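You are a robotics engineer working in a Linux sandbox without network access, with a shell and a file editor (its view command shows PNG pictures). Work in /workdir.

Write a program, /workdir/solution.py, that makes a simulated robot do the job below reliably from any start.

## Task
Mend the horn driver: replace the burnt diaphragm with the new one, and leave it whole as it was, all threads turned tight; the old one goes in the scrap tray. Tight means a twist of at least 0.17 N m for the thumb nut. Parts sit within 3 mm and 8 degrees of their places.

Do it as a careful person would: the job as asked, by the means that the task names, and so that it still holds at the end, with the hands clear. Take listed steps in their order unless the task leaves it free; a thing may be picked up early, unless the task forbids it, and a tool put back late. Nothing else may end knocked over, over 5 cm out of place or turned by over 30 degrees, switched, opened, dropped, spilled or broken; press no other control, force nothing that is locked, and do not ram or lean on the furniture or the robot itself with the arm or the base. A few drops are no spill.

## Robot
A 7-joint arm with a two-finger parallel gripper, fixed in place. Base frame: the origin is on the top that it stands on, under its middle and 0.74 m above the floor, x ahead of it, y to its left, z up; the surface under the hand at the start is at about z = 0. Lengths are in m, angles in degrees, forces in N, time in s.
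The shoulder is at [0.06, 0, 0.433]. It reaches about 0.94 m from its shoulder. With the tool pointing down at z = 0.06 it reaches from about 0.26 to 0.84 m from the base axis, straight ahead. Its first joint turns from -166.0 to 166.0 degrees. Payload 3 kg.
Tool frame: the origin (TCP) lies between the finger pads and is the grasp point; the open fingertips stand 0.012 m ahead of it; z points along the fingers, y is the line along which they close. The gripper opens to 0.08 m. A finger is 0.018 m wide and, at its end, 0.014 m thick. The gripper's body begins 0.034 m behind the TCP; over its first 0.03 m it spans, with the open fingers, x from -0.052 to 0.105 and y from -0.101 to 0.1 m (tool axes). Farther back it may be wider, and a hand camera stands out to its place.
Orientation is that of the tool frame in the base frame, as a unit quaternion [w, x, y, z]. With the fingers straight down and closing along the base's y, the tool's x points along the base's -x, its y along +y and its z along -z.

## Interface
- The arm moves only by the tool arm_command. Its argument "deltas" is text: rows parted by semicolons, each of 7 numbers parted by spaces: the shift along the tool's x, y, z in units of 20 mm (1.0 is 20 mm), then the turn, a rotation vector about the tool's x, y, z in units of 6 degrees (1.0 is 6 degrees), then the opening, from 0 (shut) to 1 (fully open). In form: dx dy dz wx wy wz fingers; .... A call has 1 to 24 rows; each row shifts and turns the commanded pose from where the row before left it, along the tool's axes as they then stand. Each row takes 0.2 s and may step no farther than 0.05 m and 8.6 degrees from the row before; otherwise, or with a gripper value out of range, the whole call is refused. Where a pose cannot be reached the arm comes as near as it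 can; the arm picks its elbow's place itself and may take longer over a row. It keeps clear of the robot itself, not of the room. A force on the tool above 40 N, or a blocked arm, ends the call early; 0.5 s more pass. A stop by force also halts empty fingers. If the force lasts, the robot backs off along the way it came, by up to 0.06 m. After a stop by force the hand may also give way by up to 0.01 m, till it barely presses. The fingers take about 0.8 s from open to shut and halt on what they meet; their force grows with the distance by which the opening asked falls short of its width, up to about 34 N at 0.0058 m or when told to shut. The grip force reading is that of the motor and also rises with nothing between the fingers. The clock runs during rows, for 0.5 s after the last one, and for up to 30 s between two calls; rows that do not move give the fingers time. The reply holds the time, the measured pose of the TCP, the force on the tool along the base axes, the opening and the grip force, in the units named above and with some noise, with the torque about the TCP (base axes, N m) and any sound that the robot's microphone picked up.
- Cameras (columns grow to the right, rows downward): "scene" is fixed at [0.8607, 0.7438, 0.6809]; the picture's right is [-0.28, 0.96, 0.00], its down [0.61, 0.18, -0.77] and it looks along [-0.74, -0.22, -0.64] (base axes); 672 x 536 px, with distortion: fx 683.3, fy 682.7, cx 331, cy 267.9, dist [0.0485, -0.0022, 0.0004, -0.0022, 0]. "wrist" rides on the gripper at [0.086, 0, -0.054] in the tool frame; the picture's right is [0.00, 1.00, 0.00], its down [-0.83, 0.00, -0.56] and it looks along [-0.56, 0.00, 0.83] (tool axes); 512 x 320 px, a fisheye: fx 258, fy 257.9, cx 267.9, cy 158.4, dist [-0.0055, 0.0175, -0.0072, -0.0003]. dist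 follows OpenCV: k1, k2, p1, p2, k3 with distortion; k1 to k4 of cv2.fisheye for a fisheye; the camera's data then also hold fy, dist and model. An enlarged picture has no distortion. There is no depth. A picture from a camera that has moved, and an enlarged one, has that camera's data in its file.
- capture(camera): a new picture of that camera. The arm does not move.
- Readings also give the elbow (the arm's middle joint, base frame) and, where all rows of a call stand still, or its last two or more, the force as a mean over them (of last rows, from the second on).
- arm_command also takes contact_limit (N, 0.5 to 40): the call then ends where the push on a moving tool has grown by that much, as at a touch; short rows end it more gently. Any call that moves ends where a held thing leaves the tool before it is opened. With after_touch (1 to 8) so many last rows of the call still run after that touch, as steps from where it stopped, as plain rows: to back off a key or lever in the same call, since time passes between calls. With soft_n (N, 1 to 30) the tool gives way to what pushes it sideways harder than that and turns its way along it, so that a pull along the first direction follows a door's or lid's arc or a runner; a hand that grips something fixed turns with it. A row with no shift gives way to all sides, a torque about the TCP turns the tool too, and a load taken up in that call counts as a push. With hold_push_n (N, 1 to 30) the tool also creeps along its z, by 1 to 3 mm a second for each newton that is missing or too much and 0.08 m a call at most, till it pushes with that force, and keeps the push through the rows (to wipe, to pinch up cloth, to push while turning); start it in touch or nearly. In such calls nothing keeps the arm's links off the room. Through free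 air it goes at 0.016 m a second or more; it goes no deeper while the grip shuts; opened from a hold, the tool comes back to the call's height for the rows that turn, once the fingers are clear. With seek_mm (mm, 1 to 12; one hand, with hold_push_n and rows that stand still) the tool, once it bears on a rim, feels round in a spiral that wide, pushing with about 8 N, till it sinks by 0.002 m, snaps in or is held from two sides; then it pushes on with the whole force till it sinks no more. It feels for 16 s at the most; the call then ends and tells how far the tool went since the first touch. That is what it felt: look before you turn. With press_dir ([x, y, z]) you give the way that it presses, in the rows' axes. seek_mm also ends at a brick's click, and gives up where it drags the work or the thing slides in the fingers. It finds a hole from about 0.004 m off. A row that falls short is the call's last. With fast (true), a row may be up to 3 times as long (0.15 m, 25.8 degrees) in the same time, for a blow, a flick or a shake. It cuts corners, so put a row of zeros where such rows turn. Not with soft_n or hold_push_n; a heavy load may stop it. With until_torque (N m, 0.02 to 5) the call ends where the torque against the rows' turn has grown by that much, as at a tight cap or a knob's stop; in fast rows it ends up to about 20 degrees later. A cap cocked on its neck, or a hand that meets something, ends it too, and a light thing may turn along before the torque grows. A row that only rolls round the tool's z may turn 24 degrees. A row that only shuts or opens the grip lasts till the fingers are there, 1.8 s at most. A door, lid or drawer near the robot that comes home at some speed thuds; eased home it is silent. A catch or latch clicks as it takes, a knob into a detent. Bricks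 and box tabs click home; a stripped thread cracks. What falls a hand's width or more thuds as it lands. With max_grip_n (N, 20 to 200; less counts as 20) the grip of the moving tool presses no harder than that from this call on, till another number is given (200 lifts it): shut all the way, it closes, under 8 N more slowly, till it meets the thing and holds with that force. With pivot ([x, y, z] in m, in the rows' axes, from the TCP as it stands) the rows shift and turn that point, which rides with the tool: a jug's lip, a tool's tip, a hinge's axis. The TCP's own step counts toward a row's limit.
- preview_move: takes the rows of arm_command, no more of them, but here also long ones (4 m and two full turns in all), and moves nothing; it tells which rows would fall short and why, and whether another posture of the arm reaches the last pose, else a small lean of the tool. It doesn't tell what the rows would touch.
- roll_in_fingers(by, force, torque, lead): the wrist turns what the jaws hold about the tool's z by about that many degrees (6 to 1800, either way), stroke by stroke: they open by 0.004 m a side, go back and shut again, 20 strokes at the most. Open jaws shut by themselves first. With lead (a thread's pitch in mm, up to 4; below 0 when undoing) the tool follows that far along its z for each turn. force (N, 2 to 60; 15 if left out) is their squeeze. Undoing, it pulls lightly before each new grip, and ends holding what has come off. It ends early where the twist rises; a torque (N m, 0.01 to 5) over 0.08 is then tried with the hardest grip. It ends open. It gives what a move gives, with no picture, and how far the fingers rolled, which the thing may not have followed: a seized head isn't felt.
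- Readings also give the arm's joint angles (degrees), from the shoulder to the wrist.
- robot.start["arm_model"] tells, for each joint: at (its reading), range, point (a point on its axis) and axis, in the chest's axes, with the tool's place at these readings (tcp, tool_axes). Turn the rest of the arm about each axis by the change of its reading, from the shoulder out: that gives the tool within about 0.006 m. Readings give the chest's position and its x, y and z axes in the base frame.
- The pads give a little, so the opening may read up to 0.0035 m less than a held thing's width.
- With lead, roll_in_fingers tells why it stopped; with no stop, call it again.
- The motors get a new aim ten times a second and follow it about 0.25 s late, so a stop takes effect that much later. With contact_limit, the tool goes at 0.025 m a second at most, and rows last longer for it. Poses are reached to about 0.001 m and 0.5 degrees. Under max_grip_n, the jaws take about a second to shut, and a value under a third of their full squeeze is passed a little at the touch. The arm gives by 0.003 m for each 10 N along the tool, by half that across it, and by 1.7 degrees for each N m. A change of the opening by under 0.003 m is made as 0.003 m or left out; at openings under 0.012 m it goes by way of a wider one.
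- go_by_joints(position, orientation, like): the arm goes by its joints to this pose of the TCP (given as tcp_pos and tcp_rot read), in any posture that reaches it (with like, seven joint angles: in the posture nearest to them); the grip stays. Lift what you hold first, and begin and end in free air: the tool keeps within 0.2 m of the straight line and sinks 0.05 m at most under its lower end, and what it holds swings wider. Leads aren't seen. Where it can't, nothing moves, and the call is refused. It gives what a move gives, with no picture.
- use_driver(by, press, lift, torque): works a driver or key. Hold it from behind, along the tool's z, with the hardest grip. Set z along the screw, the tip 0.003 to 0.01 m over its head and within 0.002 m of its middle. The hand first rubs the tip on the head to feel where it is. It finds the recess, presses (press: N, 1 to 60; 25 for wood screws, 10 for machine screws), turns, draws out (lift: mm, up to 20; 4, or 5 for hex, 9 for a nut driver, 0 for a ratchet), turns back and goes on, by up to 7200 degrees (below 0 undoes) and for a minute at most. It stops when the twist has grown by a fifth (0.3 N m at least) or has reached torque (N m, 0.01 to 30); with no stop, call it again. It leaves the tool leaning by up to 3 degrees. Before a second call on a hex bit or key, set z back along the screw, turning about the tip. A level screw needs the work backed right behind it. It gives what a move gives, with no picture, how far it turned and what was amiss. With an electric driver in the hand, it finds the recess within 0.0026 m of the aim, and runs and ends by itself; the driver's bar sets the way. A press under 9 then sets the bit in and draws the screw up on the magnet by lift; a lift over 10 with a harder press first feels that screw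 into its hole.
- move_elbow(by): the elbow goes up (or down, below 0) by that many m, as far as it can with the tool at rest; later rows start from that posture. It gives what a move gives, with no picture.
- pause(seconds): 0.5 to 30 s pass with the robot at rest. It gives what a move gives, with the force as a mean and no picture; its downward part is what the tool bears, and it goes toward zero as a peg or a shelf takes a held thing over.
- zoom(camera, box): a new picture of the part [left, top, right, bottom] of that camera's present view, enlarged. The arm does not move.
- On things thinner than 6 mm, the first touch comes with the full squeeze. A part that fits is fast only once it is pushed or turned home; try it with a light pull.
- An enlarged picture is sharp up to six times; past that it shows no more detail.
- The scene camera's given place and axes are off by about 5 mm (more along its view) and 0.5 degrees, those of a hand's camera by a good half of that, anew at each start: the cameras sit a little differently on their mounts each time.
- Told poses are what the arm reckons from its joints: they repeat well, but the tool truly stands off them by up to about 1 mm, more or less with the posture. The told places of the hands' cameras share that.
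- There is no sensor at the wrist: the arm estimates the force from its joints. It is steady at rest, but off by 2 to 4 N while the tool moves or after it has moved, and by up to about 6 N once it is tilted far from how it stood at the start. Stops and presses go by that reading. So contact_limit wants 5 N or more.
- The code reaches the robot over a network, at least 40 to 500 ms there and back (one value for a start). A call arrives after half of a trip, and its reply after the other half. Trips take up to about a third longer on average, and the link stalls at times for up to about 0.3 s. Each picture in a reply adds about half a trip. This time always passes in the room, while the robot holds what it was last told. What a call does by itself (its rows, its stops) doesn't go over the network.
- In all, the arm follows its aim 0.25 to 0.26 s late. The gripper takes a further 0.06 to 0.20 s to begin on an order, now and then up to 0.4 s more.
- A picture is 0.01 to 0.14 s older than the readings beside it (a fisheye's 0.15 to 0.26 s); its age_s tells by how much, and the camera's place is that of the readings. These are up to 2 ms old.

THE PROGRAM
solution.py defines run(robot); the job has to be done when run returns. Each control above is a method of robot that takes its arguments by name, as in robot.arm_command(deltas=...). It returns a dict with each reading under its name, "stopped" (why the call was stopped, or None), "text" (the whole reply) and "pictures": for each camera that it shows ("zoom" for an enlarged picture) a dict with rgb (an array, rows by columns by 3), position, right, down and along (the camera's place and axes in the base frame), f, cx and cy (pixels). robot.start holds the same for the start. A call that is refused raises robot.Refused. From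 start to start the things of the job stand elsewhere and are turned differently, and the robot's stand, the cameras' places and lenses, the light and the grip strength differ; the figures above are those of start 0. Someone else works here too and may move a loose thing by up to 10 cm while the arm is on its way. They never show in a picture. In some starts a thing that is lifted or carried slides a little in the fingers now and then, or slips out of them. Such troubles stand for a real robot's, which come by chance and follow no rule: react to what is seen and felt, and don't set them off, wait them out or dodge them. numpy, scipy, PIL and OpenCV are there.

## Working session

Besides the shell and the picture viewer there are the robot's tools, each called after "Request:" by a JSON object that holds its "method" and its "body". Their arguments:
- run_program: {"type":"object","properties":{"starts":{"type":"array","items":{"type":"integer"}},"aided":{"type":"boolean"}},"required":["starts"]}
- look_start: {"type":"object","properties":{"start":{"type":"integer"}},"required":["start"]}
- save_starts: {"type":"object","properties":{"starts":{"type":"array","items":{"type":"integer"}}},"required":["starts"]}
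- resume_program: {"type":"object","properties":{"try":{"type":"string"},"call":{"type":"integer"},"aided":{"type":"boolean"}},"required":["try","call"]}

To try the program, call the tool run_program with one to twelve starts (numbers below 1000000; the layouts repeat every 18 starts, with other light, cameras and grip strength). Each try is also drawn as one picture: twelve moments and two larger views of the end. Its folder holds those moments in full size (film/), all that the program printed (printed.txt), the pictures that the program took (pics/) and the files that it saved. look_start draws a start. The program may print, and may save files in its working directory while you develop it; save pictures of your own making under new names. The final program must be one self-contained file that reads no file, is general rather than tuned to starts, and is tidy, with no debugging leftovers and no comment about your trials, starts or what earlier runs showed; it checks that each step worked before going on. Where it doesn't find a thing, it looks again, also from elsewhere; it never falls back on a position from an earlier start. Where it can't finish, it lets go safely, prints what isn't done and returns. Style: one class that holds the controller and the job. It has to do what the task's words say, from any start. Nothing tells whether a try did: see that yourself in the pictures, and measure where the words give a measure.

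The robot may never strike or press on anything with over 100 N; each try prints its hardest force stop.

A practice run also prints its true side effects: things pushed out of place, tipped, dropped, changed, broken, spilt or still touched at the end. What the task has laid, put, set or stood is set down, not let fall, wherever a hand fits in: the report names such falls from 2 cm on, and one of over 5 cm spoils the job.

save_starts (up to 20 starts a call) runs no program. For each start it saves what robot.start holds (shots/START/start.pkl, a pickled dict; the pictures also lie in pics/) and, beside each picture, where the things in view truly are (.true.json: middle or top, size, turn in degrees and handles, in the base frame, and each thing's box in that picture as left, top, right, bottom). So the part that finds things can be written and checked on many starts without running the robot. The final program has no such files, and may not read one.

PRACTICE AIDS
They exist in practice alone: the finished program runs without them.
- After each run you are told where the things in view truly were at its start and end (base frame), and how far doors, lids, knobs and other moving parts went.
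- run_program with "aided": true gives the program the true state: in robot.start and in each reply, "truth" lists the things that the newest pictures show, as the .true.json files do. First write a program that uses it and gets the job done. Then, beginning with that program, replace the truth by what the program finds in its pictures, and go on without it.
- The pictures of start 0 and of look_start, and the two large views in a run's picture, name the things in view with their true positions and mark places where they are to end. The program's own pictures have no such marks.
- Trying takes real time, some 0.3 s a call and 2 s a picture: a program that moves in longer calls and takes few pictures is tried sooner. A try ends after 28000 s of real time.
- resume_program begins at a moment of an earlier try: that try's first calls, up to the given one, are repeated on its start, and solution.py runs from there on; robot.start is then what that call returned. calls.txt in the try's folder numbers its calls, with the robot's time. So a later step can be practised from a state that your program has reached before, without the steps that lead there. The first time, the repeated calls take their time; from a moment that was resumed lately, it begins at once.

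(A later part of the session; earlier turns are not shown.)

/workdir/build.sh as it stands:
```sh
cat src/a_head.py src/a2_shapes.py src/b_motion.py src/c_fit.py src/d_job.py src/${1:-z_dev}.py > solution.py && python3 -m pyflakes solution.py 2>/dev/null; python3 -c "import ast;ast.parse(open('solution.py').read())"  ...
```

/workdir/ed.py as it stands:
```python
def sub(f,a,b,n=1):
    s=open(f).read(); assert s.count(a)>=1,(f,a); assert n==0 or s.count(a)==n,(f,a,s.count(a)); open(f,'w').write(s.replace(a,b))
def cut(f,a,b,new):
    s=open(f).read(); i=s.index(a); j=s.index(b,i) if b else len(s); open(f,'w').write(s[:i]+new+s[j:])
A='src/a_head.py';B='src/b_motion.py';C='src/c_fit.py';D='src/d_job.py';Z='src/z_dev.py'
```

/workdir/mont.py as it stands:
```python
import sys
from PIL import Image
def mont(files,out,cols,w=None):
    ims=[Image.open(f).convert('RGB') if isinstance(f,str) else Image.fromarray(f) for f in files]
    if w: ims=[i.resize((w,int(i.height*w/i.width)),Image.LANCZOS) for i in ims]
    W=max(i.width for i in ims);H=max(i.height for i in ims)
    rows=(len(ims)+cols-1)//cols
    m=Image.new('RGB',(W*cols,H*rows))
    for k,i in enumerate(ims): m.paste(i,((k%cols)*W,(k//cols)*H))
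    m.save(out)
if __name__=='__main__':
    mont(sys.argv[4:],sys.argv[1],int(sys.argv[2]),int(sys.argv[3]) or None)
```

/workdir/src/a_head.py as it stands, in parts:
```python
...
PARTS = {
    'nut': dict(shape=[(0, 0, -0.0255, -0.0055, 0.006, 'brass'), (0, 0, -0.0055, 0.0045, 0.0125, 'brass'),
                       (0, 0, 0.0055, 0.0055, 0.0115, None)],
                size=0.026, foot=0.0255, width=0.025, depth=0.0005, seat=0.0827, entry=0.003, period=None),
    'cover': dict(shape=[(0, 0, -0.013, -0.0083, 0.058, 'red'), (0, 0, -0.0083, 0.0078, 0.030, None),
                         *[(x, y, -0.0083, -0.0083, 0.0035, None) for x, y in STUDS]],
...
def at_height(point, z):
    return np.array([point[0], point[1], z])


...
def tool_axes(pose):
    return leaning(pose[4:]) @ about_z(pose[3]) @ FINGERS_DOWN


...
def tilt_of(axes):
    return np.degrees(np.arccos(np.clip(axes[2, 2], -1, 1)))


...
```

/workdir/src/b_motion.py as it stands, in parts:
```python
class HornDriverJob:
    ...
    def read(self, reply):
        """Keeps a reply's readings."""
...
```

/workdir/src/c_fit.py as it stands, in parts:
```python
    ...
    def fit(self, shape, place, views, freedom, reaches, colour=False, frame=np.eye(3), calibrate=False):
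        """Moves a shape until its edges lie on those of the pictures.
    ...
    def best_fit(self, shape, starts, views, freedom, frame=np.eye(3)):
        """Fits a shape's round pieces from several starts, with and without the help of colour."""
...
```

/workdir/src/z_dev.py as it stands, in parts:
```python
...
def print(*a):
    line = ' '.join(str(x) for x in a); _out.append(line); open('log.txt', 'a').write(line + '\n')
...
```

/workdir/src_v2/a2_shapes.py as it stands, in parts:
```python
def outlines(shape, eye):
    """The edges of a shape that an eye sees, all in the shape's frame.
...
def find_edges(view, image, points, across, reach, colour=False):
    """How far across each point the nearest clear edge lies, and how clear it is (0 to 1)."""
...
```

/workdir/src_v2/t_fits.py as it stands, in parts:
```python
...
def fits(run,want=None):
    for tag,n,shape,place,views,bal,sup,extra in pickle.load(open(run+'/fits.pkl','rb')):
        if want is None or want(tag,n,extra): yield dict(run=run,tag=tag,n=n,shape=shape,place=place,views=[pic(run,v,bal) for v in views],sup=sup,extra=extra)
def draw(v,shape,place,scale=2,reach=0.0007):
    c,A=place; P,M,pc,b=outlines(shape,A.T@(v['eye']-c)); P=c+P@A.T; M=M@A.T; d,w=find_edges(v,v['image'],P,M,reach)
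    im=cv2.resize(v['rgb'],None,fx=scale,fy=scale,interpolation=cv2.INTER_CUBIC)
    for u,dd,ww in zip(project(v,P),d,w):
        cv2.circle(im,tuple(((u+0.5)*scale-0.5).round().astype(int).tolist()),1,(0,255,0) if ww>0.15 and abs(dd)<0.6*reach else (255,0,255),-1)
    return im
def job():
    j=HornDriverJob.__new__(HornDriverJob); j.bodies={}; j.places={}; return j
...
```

View /workdir/v/a.png

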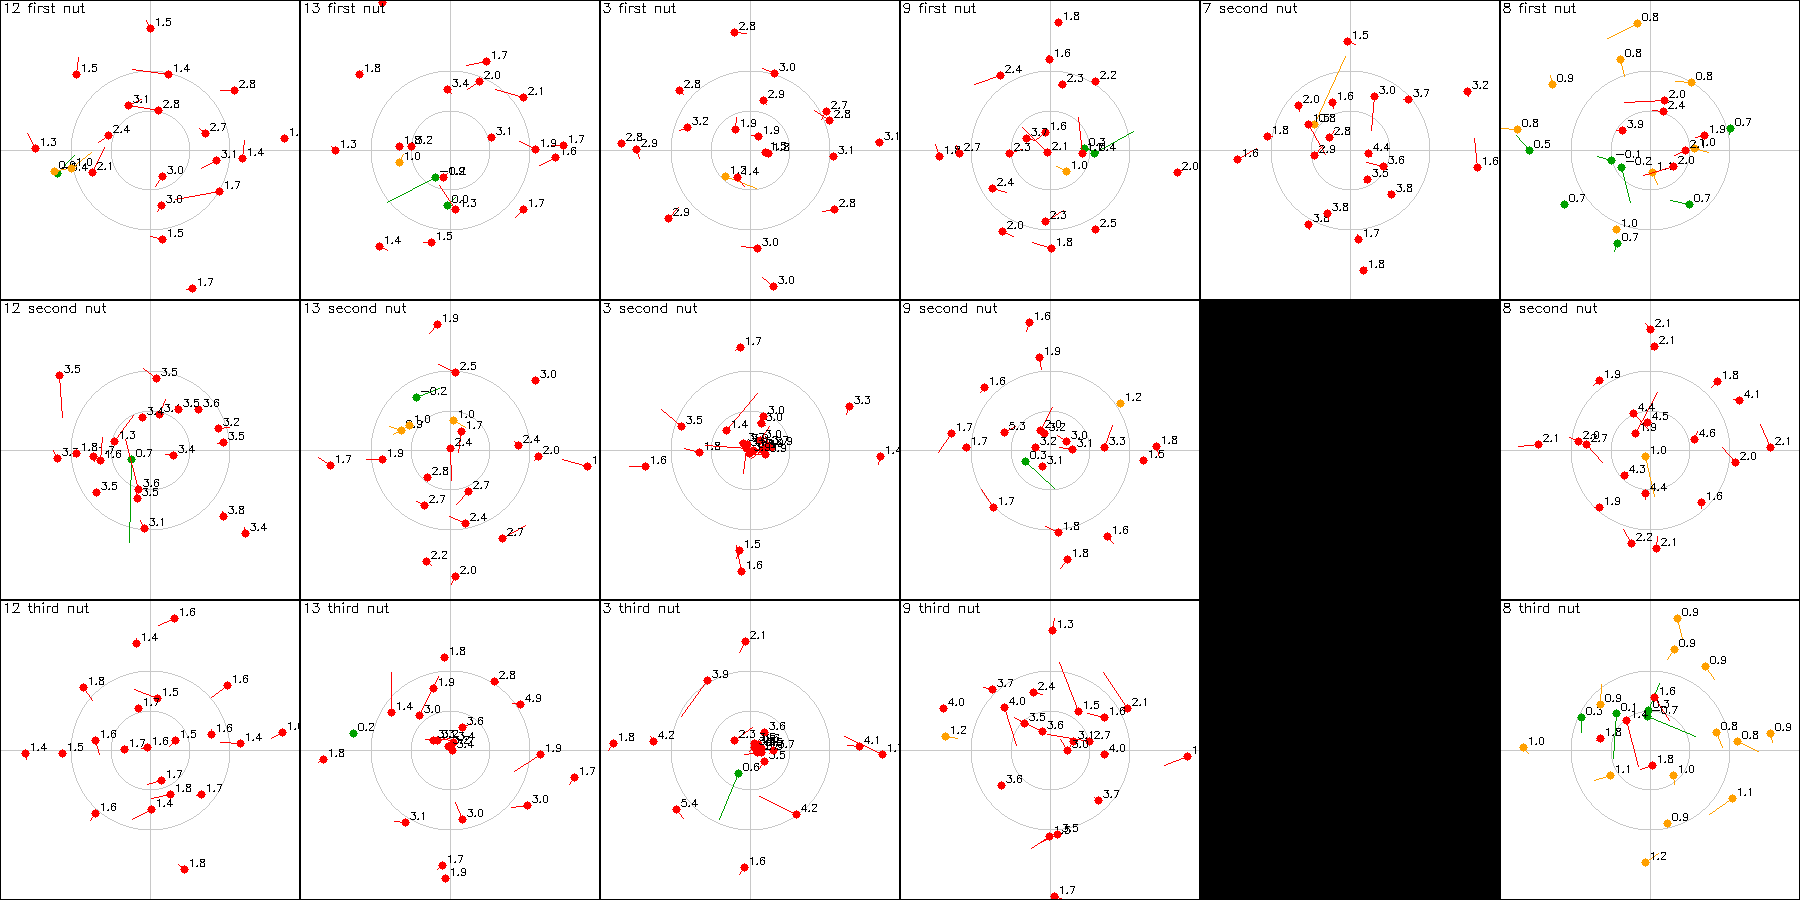

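```bash
cd /workdir && grep -h "held first\|shows first\|grasp first\|take first" runs/028_start12/log.txt runs/028_start13/log.txt | cut -c1-130; grep -v probe runs/028_start7/log.txt | grep "held\|take\|loose\|shows" | tail -12 | cut -c1-140
```

```text
(1.9 -2 -0.05)(1.9 -4 0.03)(1.5 -4 -0.32)(2.2 -4 -0.14)(2.3 -5 -0.16)(2.3 -4 -0.22)(2.5 -1 -0.07)(2.0 -5 -0.15)(2.0 -3 -0.19)(1.0 
[54 130s] held first nut [ 0.  -0.1  1.5] lean [-0.3 -3.7] yaw 123.9 sup 0.83 open 0.0238
[64 145s] shows first nut [121.9 589.3  25.5] yaw -1.8 tilt 0.0 sup 0.85 true [122. 589.  16.] yaw 111.0 tilt 0
[148 347s] shows first nut [122.4 589.5  25.5] yaw -1.8 tilt 0.0 sup 0.90 true [122. 589.  16.] yaw 111.0 tilt 0
[149 347s] grasp first nut [122.4 589.5  26. ] turn-az 149 lean [ 0. -0.] gap 16.1
[155 357s] take first nut precheck 0.81 open 0.0241 grip 39.0 F [-1.7, 0.4, 1.4]
[156 357s] held first nut [-2.1  0.4 -0.1] lean [-0.1 -0.4] yaw 124.8 sup 0.83 open 0.0241
[159 361s] held first nut [-2.1  0.4  0.4] lean [-0.2 -0.7] yaw 124.8 sup 0.80 open 0.0241
[166 367s] held first nut [-2.1  0.3  0.2] lean [-0.3 -0.7] yaw 124.8 sup 0.77 open 0.0241
[238 464s] held first nut [-2.1  0.2  2.8] lean [-0.2 -1.7] yaw 124.7 sup 0.80 open 0.0238
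[247 478s] shows first nut [121.6 590.6  25.5] yaw -1.0 tilt 0.0 sup 0.81 true [122. 590.  16.] yaw 111.0 tilt 0
(2.5 -6 -0.23)(2.6 -8 -0.09)(2.3 -6 -0.19)(2.2 -6 -0.27)(3.1 -6 -0.14)(1.9 -4 -0.16)(1.9 -3 -0.24)(2.7 -9 -0.18)(2.5 -8 -0.10)(0.7
[54 128s] held first nut [-0.  -0.3  0. ] lean [-0.3  1.6] yaw 179.9 sup 0.80 open 0.0251
[65 143s] shows first nut [633.7 330.5  25.5] yaw -40.5 tilt 0.0 sup 0.85 true [634. 329.  16.] yaw -15.0 tilt 0
[152 342s] shows first nut [634.1 330.   25.5] yaw -40.5 tilt 0.0 sup 0.90 true [634. 329.  16.] yaw -15.0 tilt 0
[153 342s] grasp first nut [634.1 330.   26. ] turn-az 115 lean [ 0. -0.] gap 19.1
[162 355s] take first nut precheck 0.88 open 0.0251 grip 33.3 F [0.7, -0.9, 0.3]
[163 355s] held first nut [-1.9 -0.4 -0.1] lean [-0.  -0.5] yaw 175.0 sup 0.84 open 0.0251
[166 359s] held first nut [-1.9 -0.3  0.3] lean [-0.2 -0.8] yaw 175.0 sup 0.85 open 0.0251
[173 364s] held first nut [-1.9 -0.7  0. ] lean [-0.3 -1.2] yaw 175.0 sup 0.76 open 0.0251
[243 458s] held first nut [-1.9 -0.4  1.6] lean [-0.3  2.3] yaw 175.0 sup 0.83 open 0.0239
[252 471s] shows first nut [655.3 331.5  25.5] yaw -55.8 tilt 0.0 sup 0.82 true [656. 331.  16.] yaw -40.0 tilt 0
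[254 494s] held second nut [-0.6  0.   3. ] lean [ 0.1 -0.1] yaw 145.0 sup 0.88 open 0.0239
[265 509s] shows second nut [120.  486.9  25.5] yaw 8.1 tilt 0.0 sup 0.84 true [120. 487.  16.] yaw 122.0 tilt 0
[268 512s] shows third nut [151.  406.6  25.5] yaw 32.2 tilt 0.0 sup 0.94 true [151. 406.  16.] yaw 144.0 tilt 0
[277 525s] take third nut precheck 0.88 open 0.0248 grip 43.6 F [-0.3, -0.1, 0.6]
[278 525s] held third nut [-0.4  0.  -0.5] lean [-0.1 -0.5] yaw 140.0 sup 0.81 open 0.0248
[281 529s] held third nut [-0.4  0.  -0.5] lean [-0.1 -0.5] yaw 140.0 sup 0.44 open 0.0232
    self.measure_held()
  File "solution.py", line 1441, in measure_held
    try: super().measure_held(**k)
  File "solution.py", line 947, in measure_held
    raise LookupError(f'the {self.held} does not show well in the fingers')
    return self.set_down([self.free_spot(self.held)])
```

```bash
cd /workdir && awk '$1>=150 && $1<=158' runs/028_start12/joints.txt | cut -c1-150; awk '$1>=155 && $1<=165' runs/028_start13/joints.txt | cut -c1-150; python3 src/t_fits.py 3 520 028_start12:156,159 028_start13:163 028_start7:278,281 028_start3:$(grep "held first" runs/028_start3/log.txt | sed -n 2p | sed 's/^\[\([0-9]*\).*/\1/')
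```

```text
150 arm_command [52.6, 44.5, 30.1, 112.8, -39.4, 33.5, -139.7] [0.1223, 0.59, 0.1149] [0.1929, 0.2418, 0.608] [-0.9, -0.3, 0.2]
151 arm_command [58.3, 49.0, 23.5, 110.3, -38.0, 28.8, -124.8] [0.1225, 0.5899, 0.0706] [0.183, 0.2621, 0.583] [-1.1, 0.1, 0.6]
153 arm_command [59.5, 52.1, 22.1, 108.5, -39.3, 27.4, -124.0] [0.1226, 0.5897, 0.0479] [0.184, 0.2707, 0.5669] [-0.4, -0.4, 1.4]
154 arm_command [60.5, 55.2, 20.7, 106.4, -40.4, 26.2, -123.4] [0.1231, 0.5898, 0.0252] [0.1841, 0.2789, 0.5502] [-1.5, 0.3, 0.9]
155 arm_command [60.5, 55.2, 20.7, 106.4, -40.4, 26.2, -123.4] [0.1229, 0.5898, 0.0254] [0.1841, 0.2789, 0.5502] [-1.7, 0.4, 1.4]
157 arm_command [59.4, 52.5, 22.1, 108.2, -39.8, 27.4, -123.7] [0.1232, 0.5896, 0.045] [0.185, 0.2722, 0.565] [-1.4, 0.3, -2.2]
158 arm_command [58.9, 51.4, 22.6, 108.9, -39.4, 27.8, -123.9] [0.1229, 0.5893, 0.0532] [0.1849, 0.269, 0.571] [-1.8, 0.9, -0.8]
155 arm_command [17.1, 53.6, 13.4, 95.5, -20.0, 33.1, -102.3] [0.6324, 0.3296, 0.071] [0.3429, 0.1071, 0.5561] [1.1, -0.5, 0.5]
157 arm_command [17.6, 56.7, 12.8, 93.5, -20.5, 31.9, -102.2] [0.6335, 0.3296, 0.0483] [0.348, 0.111, 0.5388] [1.0, -0.1, 0.2]
158 arm_command [17.6, 56.7, 12.8, 93.5, -20.5, 31.9, -102.2] [0.6336, 0.3295, 0.0484] [0.3482, 0.11, 0.5389] [1.0, -0.1, 0.2]
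159 arm_command [17.7, 57.0, 12.8, 92.8, -20.4, 32.8, -102.2] [0.634, 0.3305, 0.048] [0.349, 0.111, 0.5382] [0.5, -0.2, 0.3]
160 arm_command [17.8, 57.1, 12.8, 92.7, -20.5, 32.8, -102.2] [0.6341, 0.3304, 0.0472] [0.3492, 0.1121, 0.537] [0.5, 0.0, 1.0]
161 arm_command [18.8, 59.9, 11.4, 91.2, -19.5, 30.6, -103.0] [0.6341, 0.3295, 0.0251] [0.352, 0.1169, 0.522] [0.9, -1.0, 0.8]
162 arm_command [18.9, 60.0, 11.4, 91.0, -19.5, 30.8, -103.0] [0.6349, 0.33, 0.0254] [0.3519, 0.1169, 0.5208] [0.7, -0.9, 0.3]
164 arm_command [18.3, 57.1, 12.0, 93.0, -19.4, 31.7, -103.0] [0.6346, 0.3299, 0.0453] [0.348, 0.113, 0.537] [-0.6, -0.4, -2.9]
165 arm_command [18.1, 56.0, 12.3, 93.7, -19.3, 32.1, -103.0] [0.6343, 0.3298, 0.0535] [0.3461, 0.112, 0.5429] [0.4, -0.3, -3.2]
held nut 156 runs/028_start12/pics/190_zoom.json (512, 512, 3)
held nut 159 runs/028_start12/pics/193_zoom.json (512, 512, 3)
held nut 163 runs/028_start13/pics/196_zoom.json (512, 512, 3)
held nut 278 runs/028_start7/pics/319_zoom.json (512, 512, 3)
held nut 281 runs/028_start7/pics/322_zoom.json (512, 512, 3)
held nut 162 runs/028_start3/pics/197_zoom.json (512, 512, 3)
```

View /workdir/v/a.png

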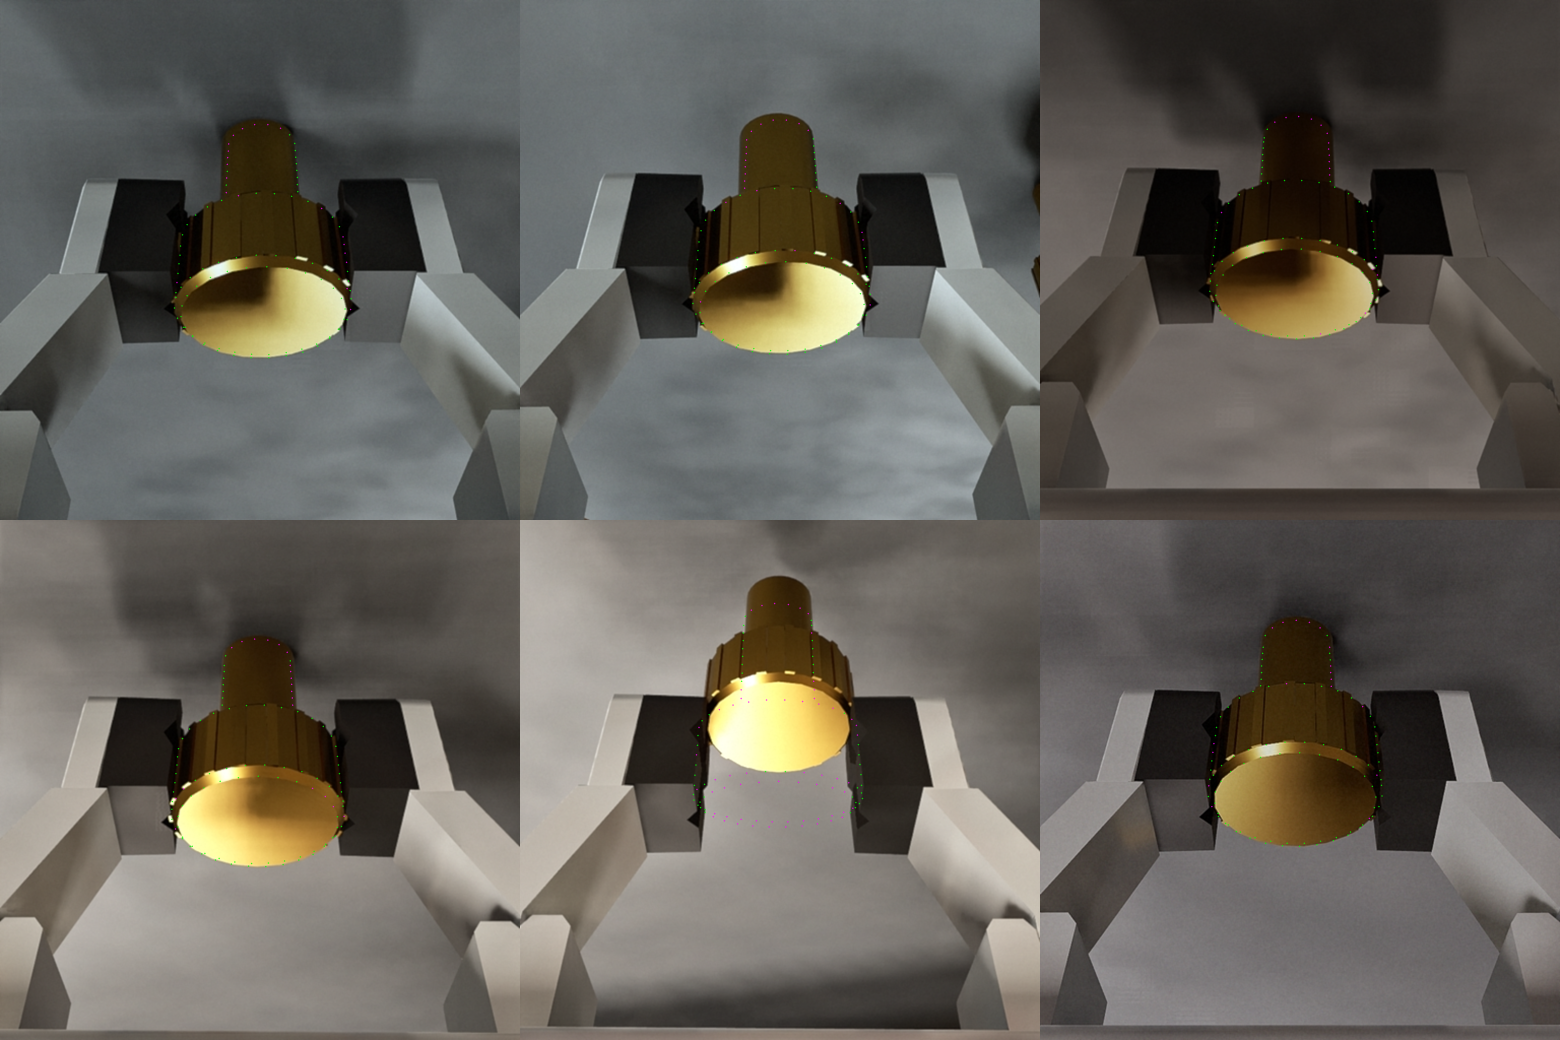

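```bash
cd /workdir && cat > src/t_x.py <<'EOF'
exec(open('src/t_fits.py').read().split("if __name__")[0])
ims=[]
for run,n in (('028_start12',159),('028_start12',166),('028_start9',None),('028_start8',None)):
    F=list(fits('runs/'+run,lambda t,k,e:t=='held nut' and (k==n if n else k>160)))
    f=F[0] if n else F[1]; v=f['views'][0]
    im=draw(v,f['shape'],f['place'],scale=4,reach=0.0007)
    im=(255*(im/255.)**0.7).astype(np.uint8)
    ims.append(im[380:1500,600:1450]); print(run,f['n'])
mont(ims,'v/a.png',2)
EOF
python3 src/t_x.py
```

```text
028_start12 159
028_start12 166
028_start9 170
028_start8 165
```

View /workdir/v/a.png

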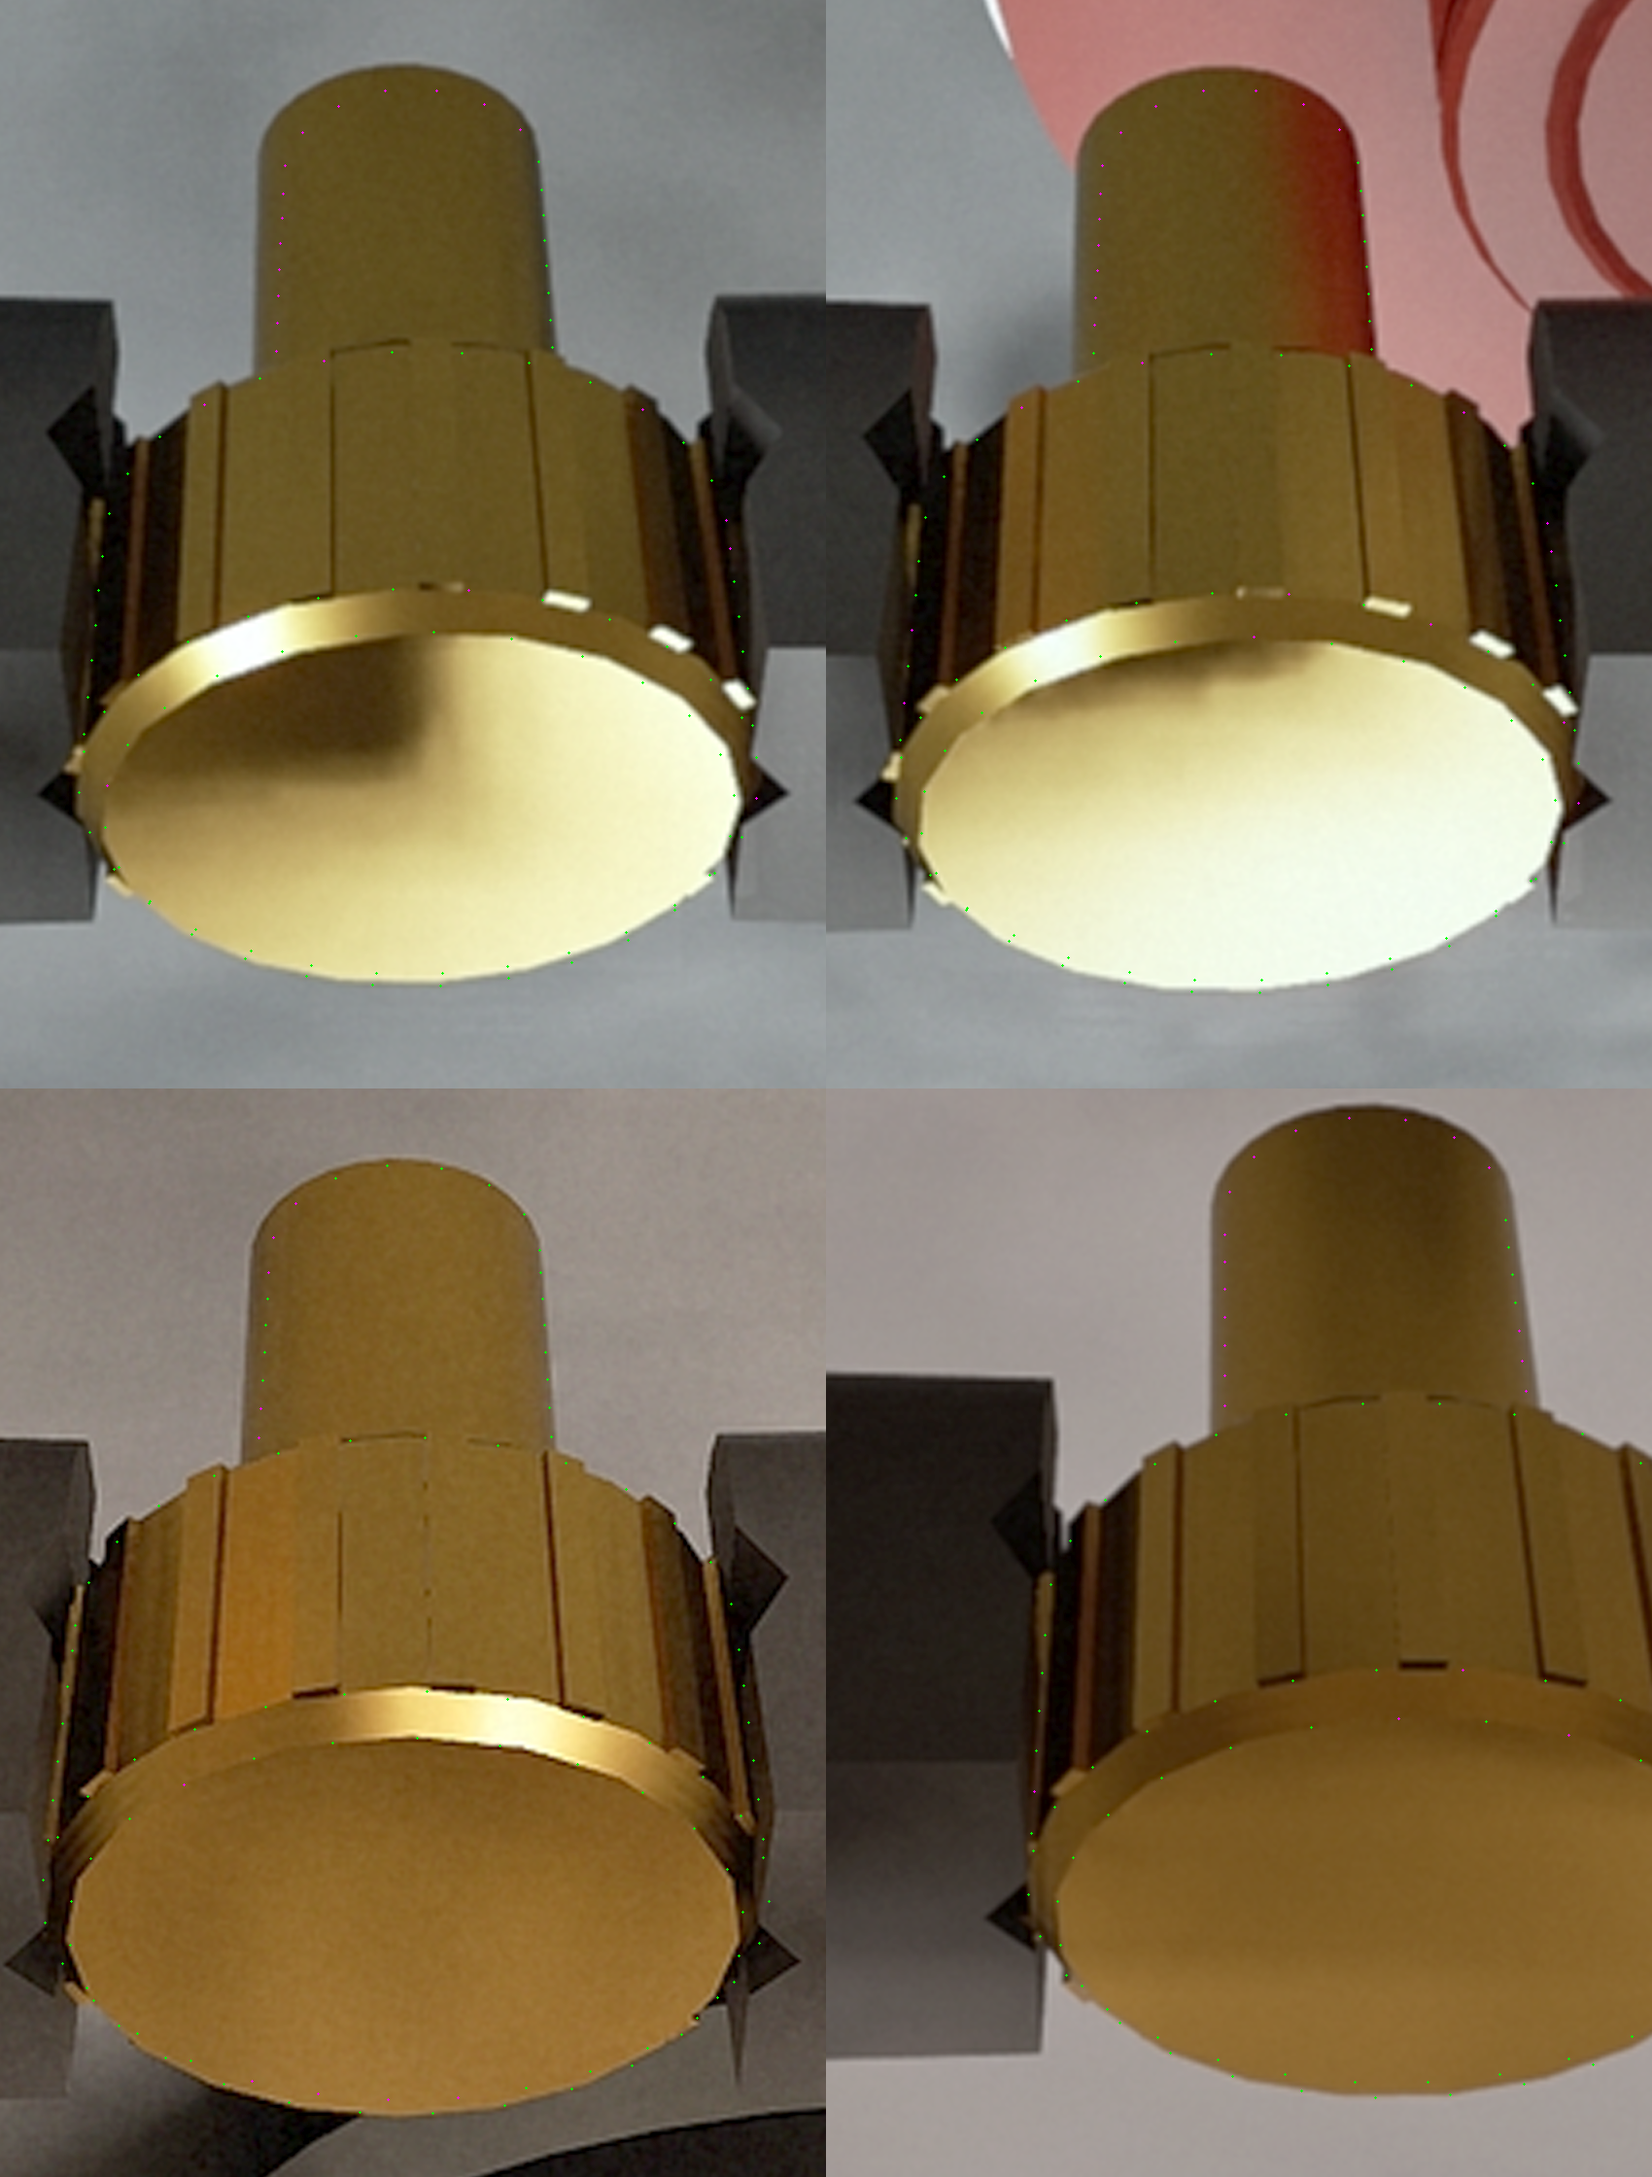

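```bash
cd /workdir && cat > src/t_geom6.py <<'EOF'
exec(open('src/t_fits.py').read().split("if __name__")[0])
from multiprocessing import Pool
F=[]
for run in sorted(glob.glob('runs/028_start*')):
    F+=[f for f in fits(run,lambda t,k,e:t in('held nut','shows nut','loose nut')) if f['sup']>0.7 and tilt_of(f['place'][1])<3]
F=[f for f in F if f['tag']!='held nut']+[f for f in F if f['tag']=='held nut' and abs(f['extra'][0][0][2]-0.0255)<0.001]
print(len(F),[sum(f['tag']==t for f in F) for t in('held nut','shows nut','loose nut')])
j=job()
def shape(p):
    rs,hb,rh,ht,rt,zt=np.array(p)/1000
    return [(0,0,-0.0255,hb,rs,'brass'),(0,0,hb,ht,rh,'brass'),(0,0,zt,zt,rt,None)]
def score(p):
    S=shape(p); tot=0; n=0
    for f in F:
        pl=(at_height(f['place'][0],0.0255),np.eye(3))
        pl,_=j.fit(S,pl,f['views'],[0.002,0.002,0,0,0,0],(0.0015,0.001,0.0007))
        for v in f['views']:
            c,A=pl; P,M,pc,b=outlines(S,A.T@(v['eye']-c)); d,w=find_edges(v,v['image'],c+P@A.T,M@A.T,0.0006)
            tot+=np.mean(np.sqrt(w)*np.exp(-(d/0.00025)**2)); n+=1
    return tot/n
if __name__=='__main__':
    p=np.array([6.5,-5.5,12.5,4.5,11.5,5.5]); print(score([6,-5.5,12.5,4.5,11.5,5.5]),score(p))
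    with Pool(6) as pool:
        for step in (0.4,0.25,0.25,0.15,0.1):
            for dirs in [np.eye(6)[i] for i in range(6)]+[np.array([0,1,0,1,0,1]),np.array([0,0,0,1,0,1])]:
                C=[p+dirs*step*k for k in (-2,-1,0,1,2)]; s=pool.map(score,C); p=C[int(np.argmax(s))]
            print(step,p,max(s),flush=True)
EOF
nproc; OMP_NUM_THREADS=1 timeout 560 python3 src/t_geom6.py
```

```text
2
69 [18, 51, 0]
0.5822571071310404 0.6593422119140947
0.4 [ 6.5 -5.5 12.5  4.5 11.5  5.5] 0.6593422119140947
0.25 [ 6.5 -5.5 12.5  4.5 11.5  5.5] 0.6593422119140947
0.25 [ 6.5 -5.5 12.5  4.5 11.5  5.5] 0.6593422119140947
0.15 [ 6.5  -5.5  12.5   4.5  11.5   5.65] 0.6609695956599717
0.1 [ 6.5  -5.6  12.5   4.5  11.5   5.55] 0.6616938800218423
```

```bash
cd /workdir && python3 - <<'EOF'
from ed import *
sub(A,"(0, 0, -0.0255, -0.0055, 0.006, 'brass')","(0, 0, -0.0255, -0.0055, 0.0065, 'brass')")
EOF
sh build.sh; cat > src/t_x.py <<'EOF'
exec(open('src/t_fits.py').read().split("if __name__")[0])
j=job(); S=PARTS['nut']['shape']
for run in sorted(glob.glob('runs/028_start*')):
    F=list(fits(run,lambda t,k,e:t=='held nut'))
    for i,f in enumerate(F):
        if abs(f['extra'][0][0][2]-0.0255)>0.001 or i+2>=len(F): continue
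        before,pose=f['extra']; tool=tool_axes(pose); c0=tool.T@(before[0]-pose[:3]); out=[]
        for g in F[i:i+3]:
            pose=g['extra'][1]; tool=tool_axes(pose); start=(pose[:3]+tool@c0,np.eye(3))
            for fr in ([0.004,0.0004,0,0.006,0.1,0.006],[0.004,0.0004,0.004,0.006,0.1,0.006]):
                pl,s=j.best_fit(S,[start],g['views'],fr,tool)[0]
                c=tool.T@(pl[0]-pose[:3])*1000; foot=tool.T@(pl[0]-0.0255*pl[1][:,2]-pose[:3])*1000
                out.append('%5.1f %4.1f %4.1f foot %4.1f %4.1f s%.2f'%(*c,*foot[:2],s))
        print(run[9:],f['n'],'prior',(c0*1000).round(1)); print('    z fixed:',' | '.join(out[::2])); print('    free:   ',' | '.join(out[1::2]))
EOF
python3 src/t_x.py
```

```text
1468 solution.py
start12 156 prior [-0.5 -0.  -0.1]
    z fixed:  -2.1  0.1 -0.1 foot -2.3 -0.0 s0.86 |  -1.0  0.0 -0.1 foot -0.9 -0.1 s0.88 |  -1.5 -0.0 -0.1 foot -1.4 -0.3 s0.91
    free:     -0.8  0.1 -0.8 foot -0.7 -0.0 s0.92 |  -0.7  0.0 -0.3 foot -0.6 -0.1 s0.87 |  -1.2 -0.0 -0.3 foot -1.0 -0.3 s0.91
start12 259 prior [0.5 0.  0.3]
    z fixed:   0.3  0.2  0.3 foot  0.3  0.4 s0.97 |   0.2  0.2  0.3 foot  0.3  0.3 s0.98 |   0.0  0.2  0.3 foot  0.0  0.3 s0.91
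    free:      0.5  0.2  0.2 foot  0.5  0.3 s0.96 |   0.3  0.3  0.2 foot  0.4  0.3 s0.99 |   0.3  0.2  0.1 foot  0.3  0.3 s0.92
start12 366 prior [-0.3 -0.   0. ]
    z fixed:  -0.3  0.0  0.0 foot -0.3 -0.1 s0.91 |   0.1  0.1  0.0 foot  0.2 -0.1 s0.94 |  -0.0  0.0  0.0 foot  0.1 -0.1 s0.98
    free:      0.4  0.1 -0.5 foot  0.5 -0.0 s0.91 |   0.5  0.1 -0.2 foot  0.5 -0.1 s0.95 |   0.3  0.0 -0.3 foot  0.4 -0.1 s0.97
start13 163 prior [-0.7  0.  -0.1]
    z fixed:  -1.8 -0.3 -0.1 foot -2.0 -0.1 s0.92 |  -1.1 -0.1 -0.1 foot -1.1  0.1 s0.92 |  -1.4 -0.5 -0.1 foot -1.4 -0.4 s0.83
    free:     -0.7 -0.2 -0.9 foot -0.9 -0.1 s0.94 |  -0.6 -0.0 -0.5 foot -0.7  0.1 s0.93 |  -0.5 -0.4 -0.7 foot -0.6 -0.4 s0.85
start13 267 prior [ 0.  -0.   0.5]
    z fixed:  -0.5  0.0  0.5 foot -0.6 -0.1 s0.94 |  -0.0 -0.2  0.5 foot -0.1 -0.4 s0.90 |   0.2 -0.3  0.5 foot  0.3 -0.5 s0.89
    free:     -0.0  0.0  0.2 foot -0.1 -0.1 s0.95 |   0.2 -0.2  0.3 foot  0.2 -0.4 s0.90 |   0.7 -0.3  0.1 foot  0.6 -0.4 s0.90
start13 371 prior [ 0.4 -0.   0.5]
    z fixed:  -0.5 -0.4  0.5 foot -0.7 -0.3 s0.92 |  -0.6 -0.2  0.5 foot -0.5 -0.1 s0.87 |  -0.2 -0.3  0.5 foot -0.2 -0.2 s0.88
    free:      0.2 -0.4  0.0 foot  0.2 -0.3 s0.97 |   0.5 -0.2 -0.3 foot  0.5 -0.1 s0.96 |   0.4 -0.3  0.1 foot  0.3 -0.2 s0.94
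start3 162 prior [ 0.4 -0.   1.4]
    z fixed:   0.1 -0.1  1.4 foot  0.2 -0.0 s0.97 |   0.2  0.2  1.4 foot  0.4  0.2 s0.96 |  -0.0 -0.4  1.4 foot  0.1 -0.4 s0.94
    free:      0.6 -0.0  1.0 foot  0.8 -0.0 s0.96 |   0.7  0.2  1.1 foot  0.8  0.2 s0.94 |   0.5 -0.4  1.0 foot  0.6 -0.4 s0.90
start3 261 prior [0.2 0.  0.3]
    z fixed:  -0.5 -0.1  0.3 foot -0.8  0.0 s0.93 |  -0.4  0.2  0.3 foot -0.3  0.3 s0.91 |   0.2 -0.2  0.3 foot  0.2 -0.2 s0.91
    free:      0.2 -0.1 -0.2 foot  0.2  0.0 s0.95 |   0.1  0.2 -0.0 foot  0.1  0.3 s0.95 |   0.3 -0.2  0.2 foot  0.3 -0.2 s0.94
start3 362 prior [-0.  -0.   0.4]
    z fixed:  -0.4  0.2  0.4 foot -0.6  0.5 s0.94 |  -0.2 -0.2  0.4 foot -0.3  0.1 s0.96 |  -0.7 -0.0  0.4 foot -0.8  0.0 s0.91
    free:     -0.4  0.2  0.4 foot -0.6  0.5 s0.96 |  -0.3 -0.2  0.4 foot -0.4  0.1 s0.94 |  -0.2 -0.0  0.1 foot -0.3  0.0 s0.92
start7 161 prior [ 0.4  0.  -0.5]
    z fixed:   0.1 -0.1 -0.5 foot -0.1 -0.1 s0.95 |   0.5 -0.1 -0.5 foot  0.4 -0.2 s0.93 |   0.3  0.2 -0.5 foot  0.1  0.1 s0.96
    free:     -0.2 -0.1 -0.3 foot -0.5 -0.1 s0.95 |  -0.4 -0.1  0.2 foot -0.5 -0.2 s0.96 |  -0.3  0.2 -0.0 foot -0.3  0.1 s0.96
start7 176 prior [-0.1  0.   0.3]
    z fixed:  -0.6 -0.1  0.3 foot -0.8 -0.2 s0.98 |  -0.8  0.2  0.3 foot -0.8  0.1 s0.92 |  -1.1  0.1  0.3 foot -1.1 -0.1 s0.84
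    free:     -0.4 -0.1  0.2 foot -0.5 -0.2 s0.97 |  -0.3  0.2 -0.0 foot -0.3  0.1 s0.96 |  -0.4  0.1 -0.1 foot -0.5 -0.1 s0.90
start8 162 prior [ 0.5 -0.  -0.7]
    z fixed:  -1.0 -0.1 -0.7 foot -1.1 -0.1 s0.87 |  -0.9  0.1 -0.7 foot -0.8  0.0 s0.92 |  -0.7  0.0 -0.7 foot -0.6 -0.0 s0.87
    free:     -0.2 -0.1 -1.2 foot -0.3 -0.1 s0.91 |  -0.7  0.0 -0.9 foot -0.5  0.0 s0.95 |  -0.1 -0.0 -1.1 foot  0.1 -0.1 s0.92
start8 262 prior [0.3 0.  0.7]
    z fixed:   0.1  0.2  0.7 foot -0.0  0.1 s0.92 |  -0.1  0.3  0.7 foot -0.2  0.2 s0.88 |  -0.1 -0.1  0.7 foot -0.0 -0.1 s0.92
    free:      0.7  0.2  0.3 foot  0.6  0.1 s0.95 |   0.7  0.2  0.1 foot  0.7  0.2 s0.93 |   0.1 -0.1  0.5 foot  0.2 -0.1 s0.95
start8 362 prior [-0.5  0.  -0.3]
    z fixed:  -1.6  0.3 -0.3 foot -2.0  0.2 s0.86 |  -0.9  0.4 -0.3 foot -1.0  0.3 s0.92 |  -0.7 -0.1 -0.3 foot -0.5 -0.3 s0.88
    free:     -0.3  0.2 -1.0 foot -0.3  0.1 s0.93 |  -0.2  0.3 -0.7 foot -0.1  0.2 s0.96 |  -0.1 -0.2 -0.7 foot  0.1 -0.3 s0.92
start9 167 prior [ 0.1 -0.   0.5]
    z fixed:   0.1  0.1  0.5 foot -0.0  0.0 s0.93 |   0.1  0.1  0.5 foot  0.0 -0.0 s0.93 |  -0.2  0.3  0.5 foot -0.3  0.3 s0.94
    free:     -0.1  0.1  0.7 foot -0.2  0.0 s0.94 |   0.0  0.1  0.6 foot -0.1 -0.0 s0.94 |   0.1  0.3  0.3 foot  0.0  0.3 s0.94
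start9 264 prior [ 0.1 -0.   0.2]
    z fixed:  -0.0  0.2  0.2 foot  0.1  0.1 s0.93 |  -0.2 -0.1  0.2 foot -0.0 -0.2 s0.93 |   0.0  0.0  0.2 foot  0.2 -0.1 s0.91
    free:     -0.2  0.2  0.3 foot -0.1  0.1 s0.93 |  -0.2 -0.0  0.2 foot -0.0 -0.1 s0.93 |   0.0  0.0  0.2 foot  0.2 -0.1 s0.92
start9 366 prior [ 0.6 -0.   0.1]
    z fixed:   0.3  0.1  0.1 foot  0.4 -0.1 s0.95 |   0.3  0.2  0.1 foot  0.4 -0.0 s0.95 |  -0.0  0.4  0.1 foot -0.1  0.2 s0.92
    free:      0.6  0.1 -0.1 foot  0.6 -0.1 s0.98 |   0.5  0.2 -0.0 foot  0.6 -0.0 s0.97 |   0.6  0.4 -0.3 foot  0.6  0.2 s0.95
```

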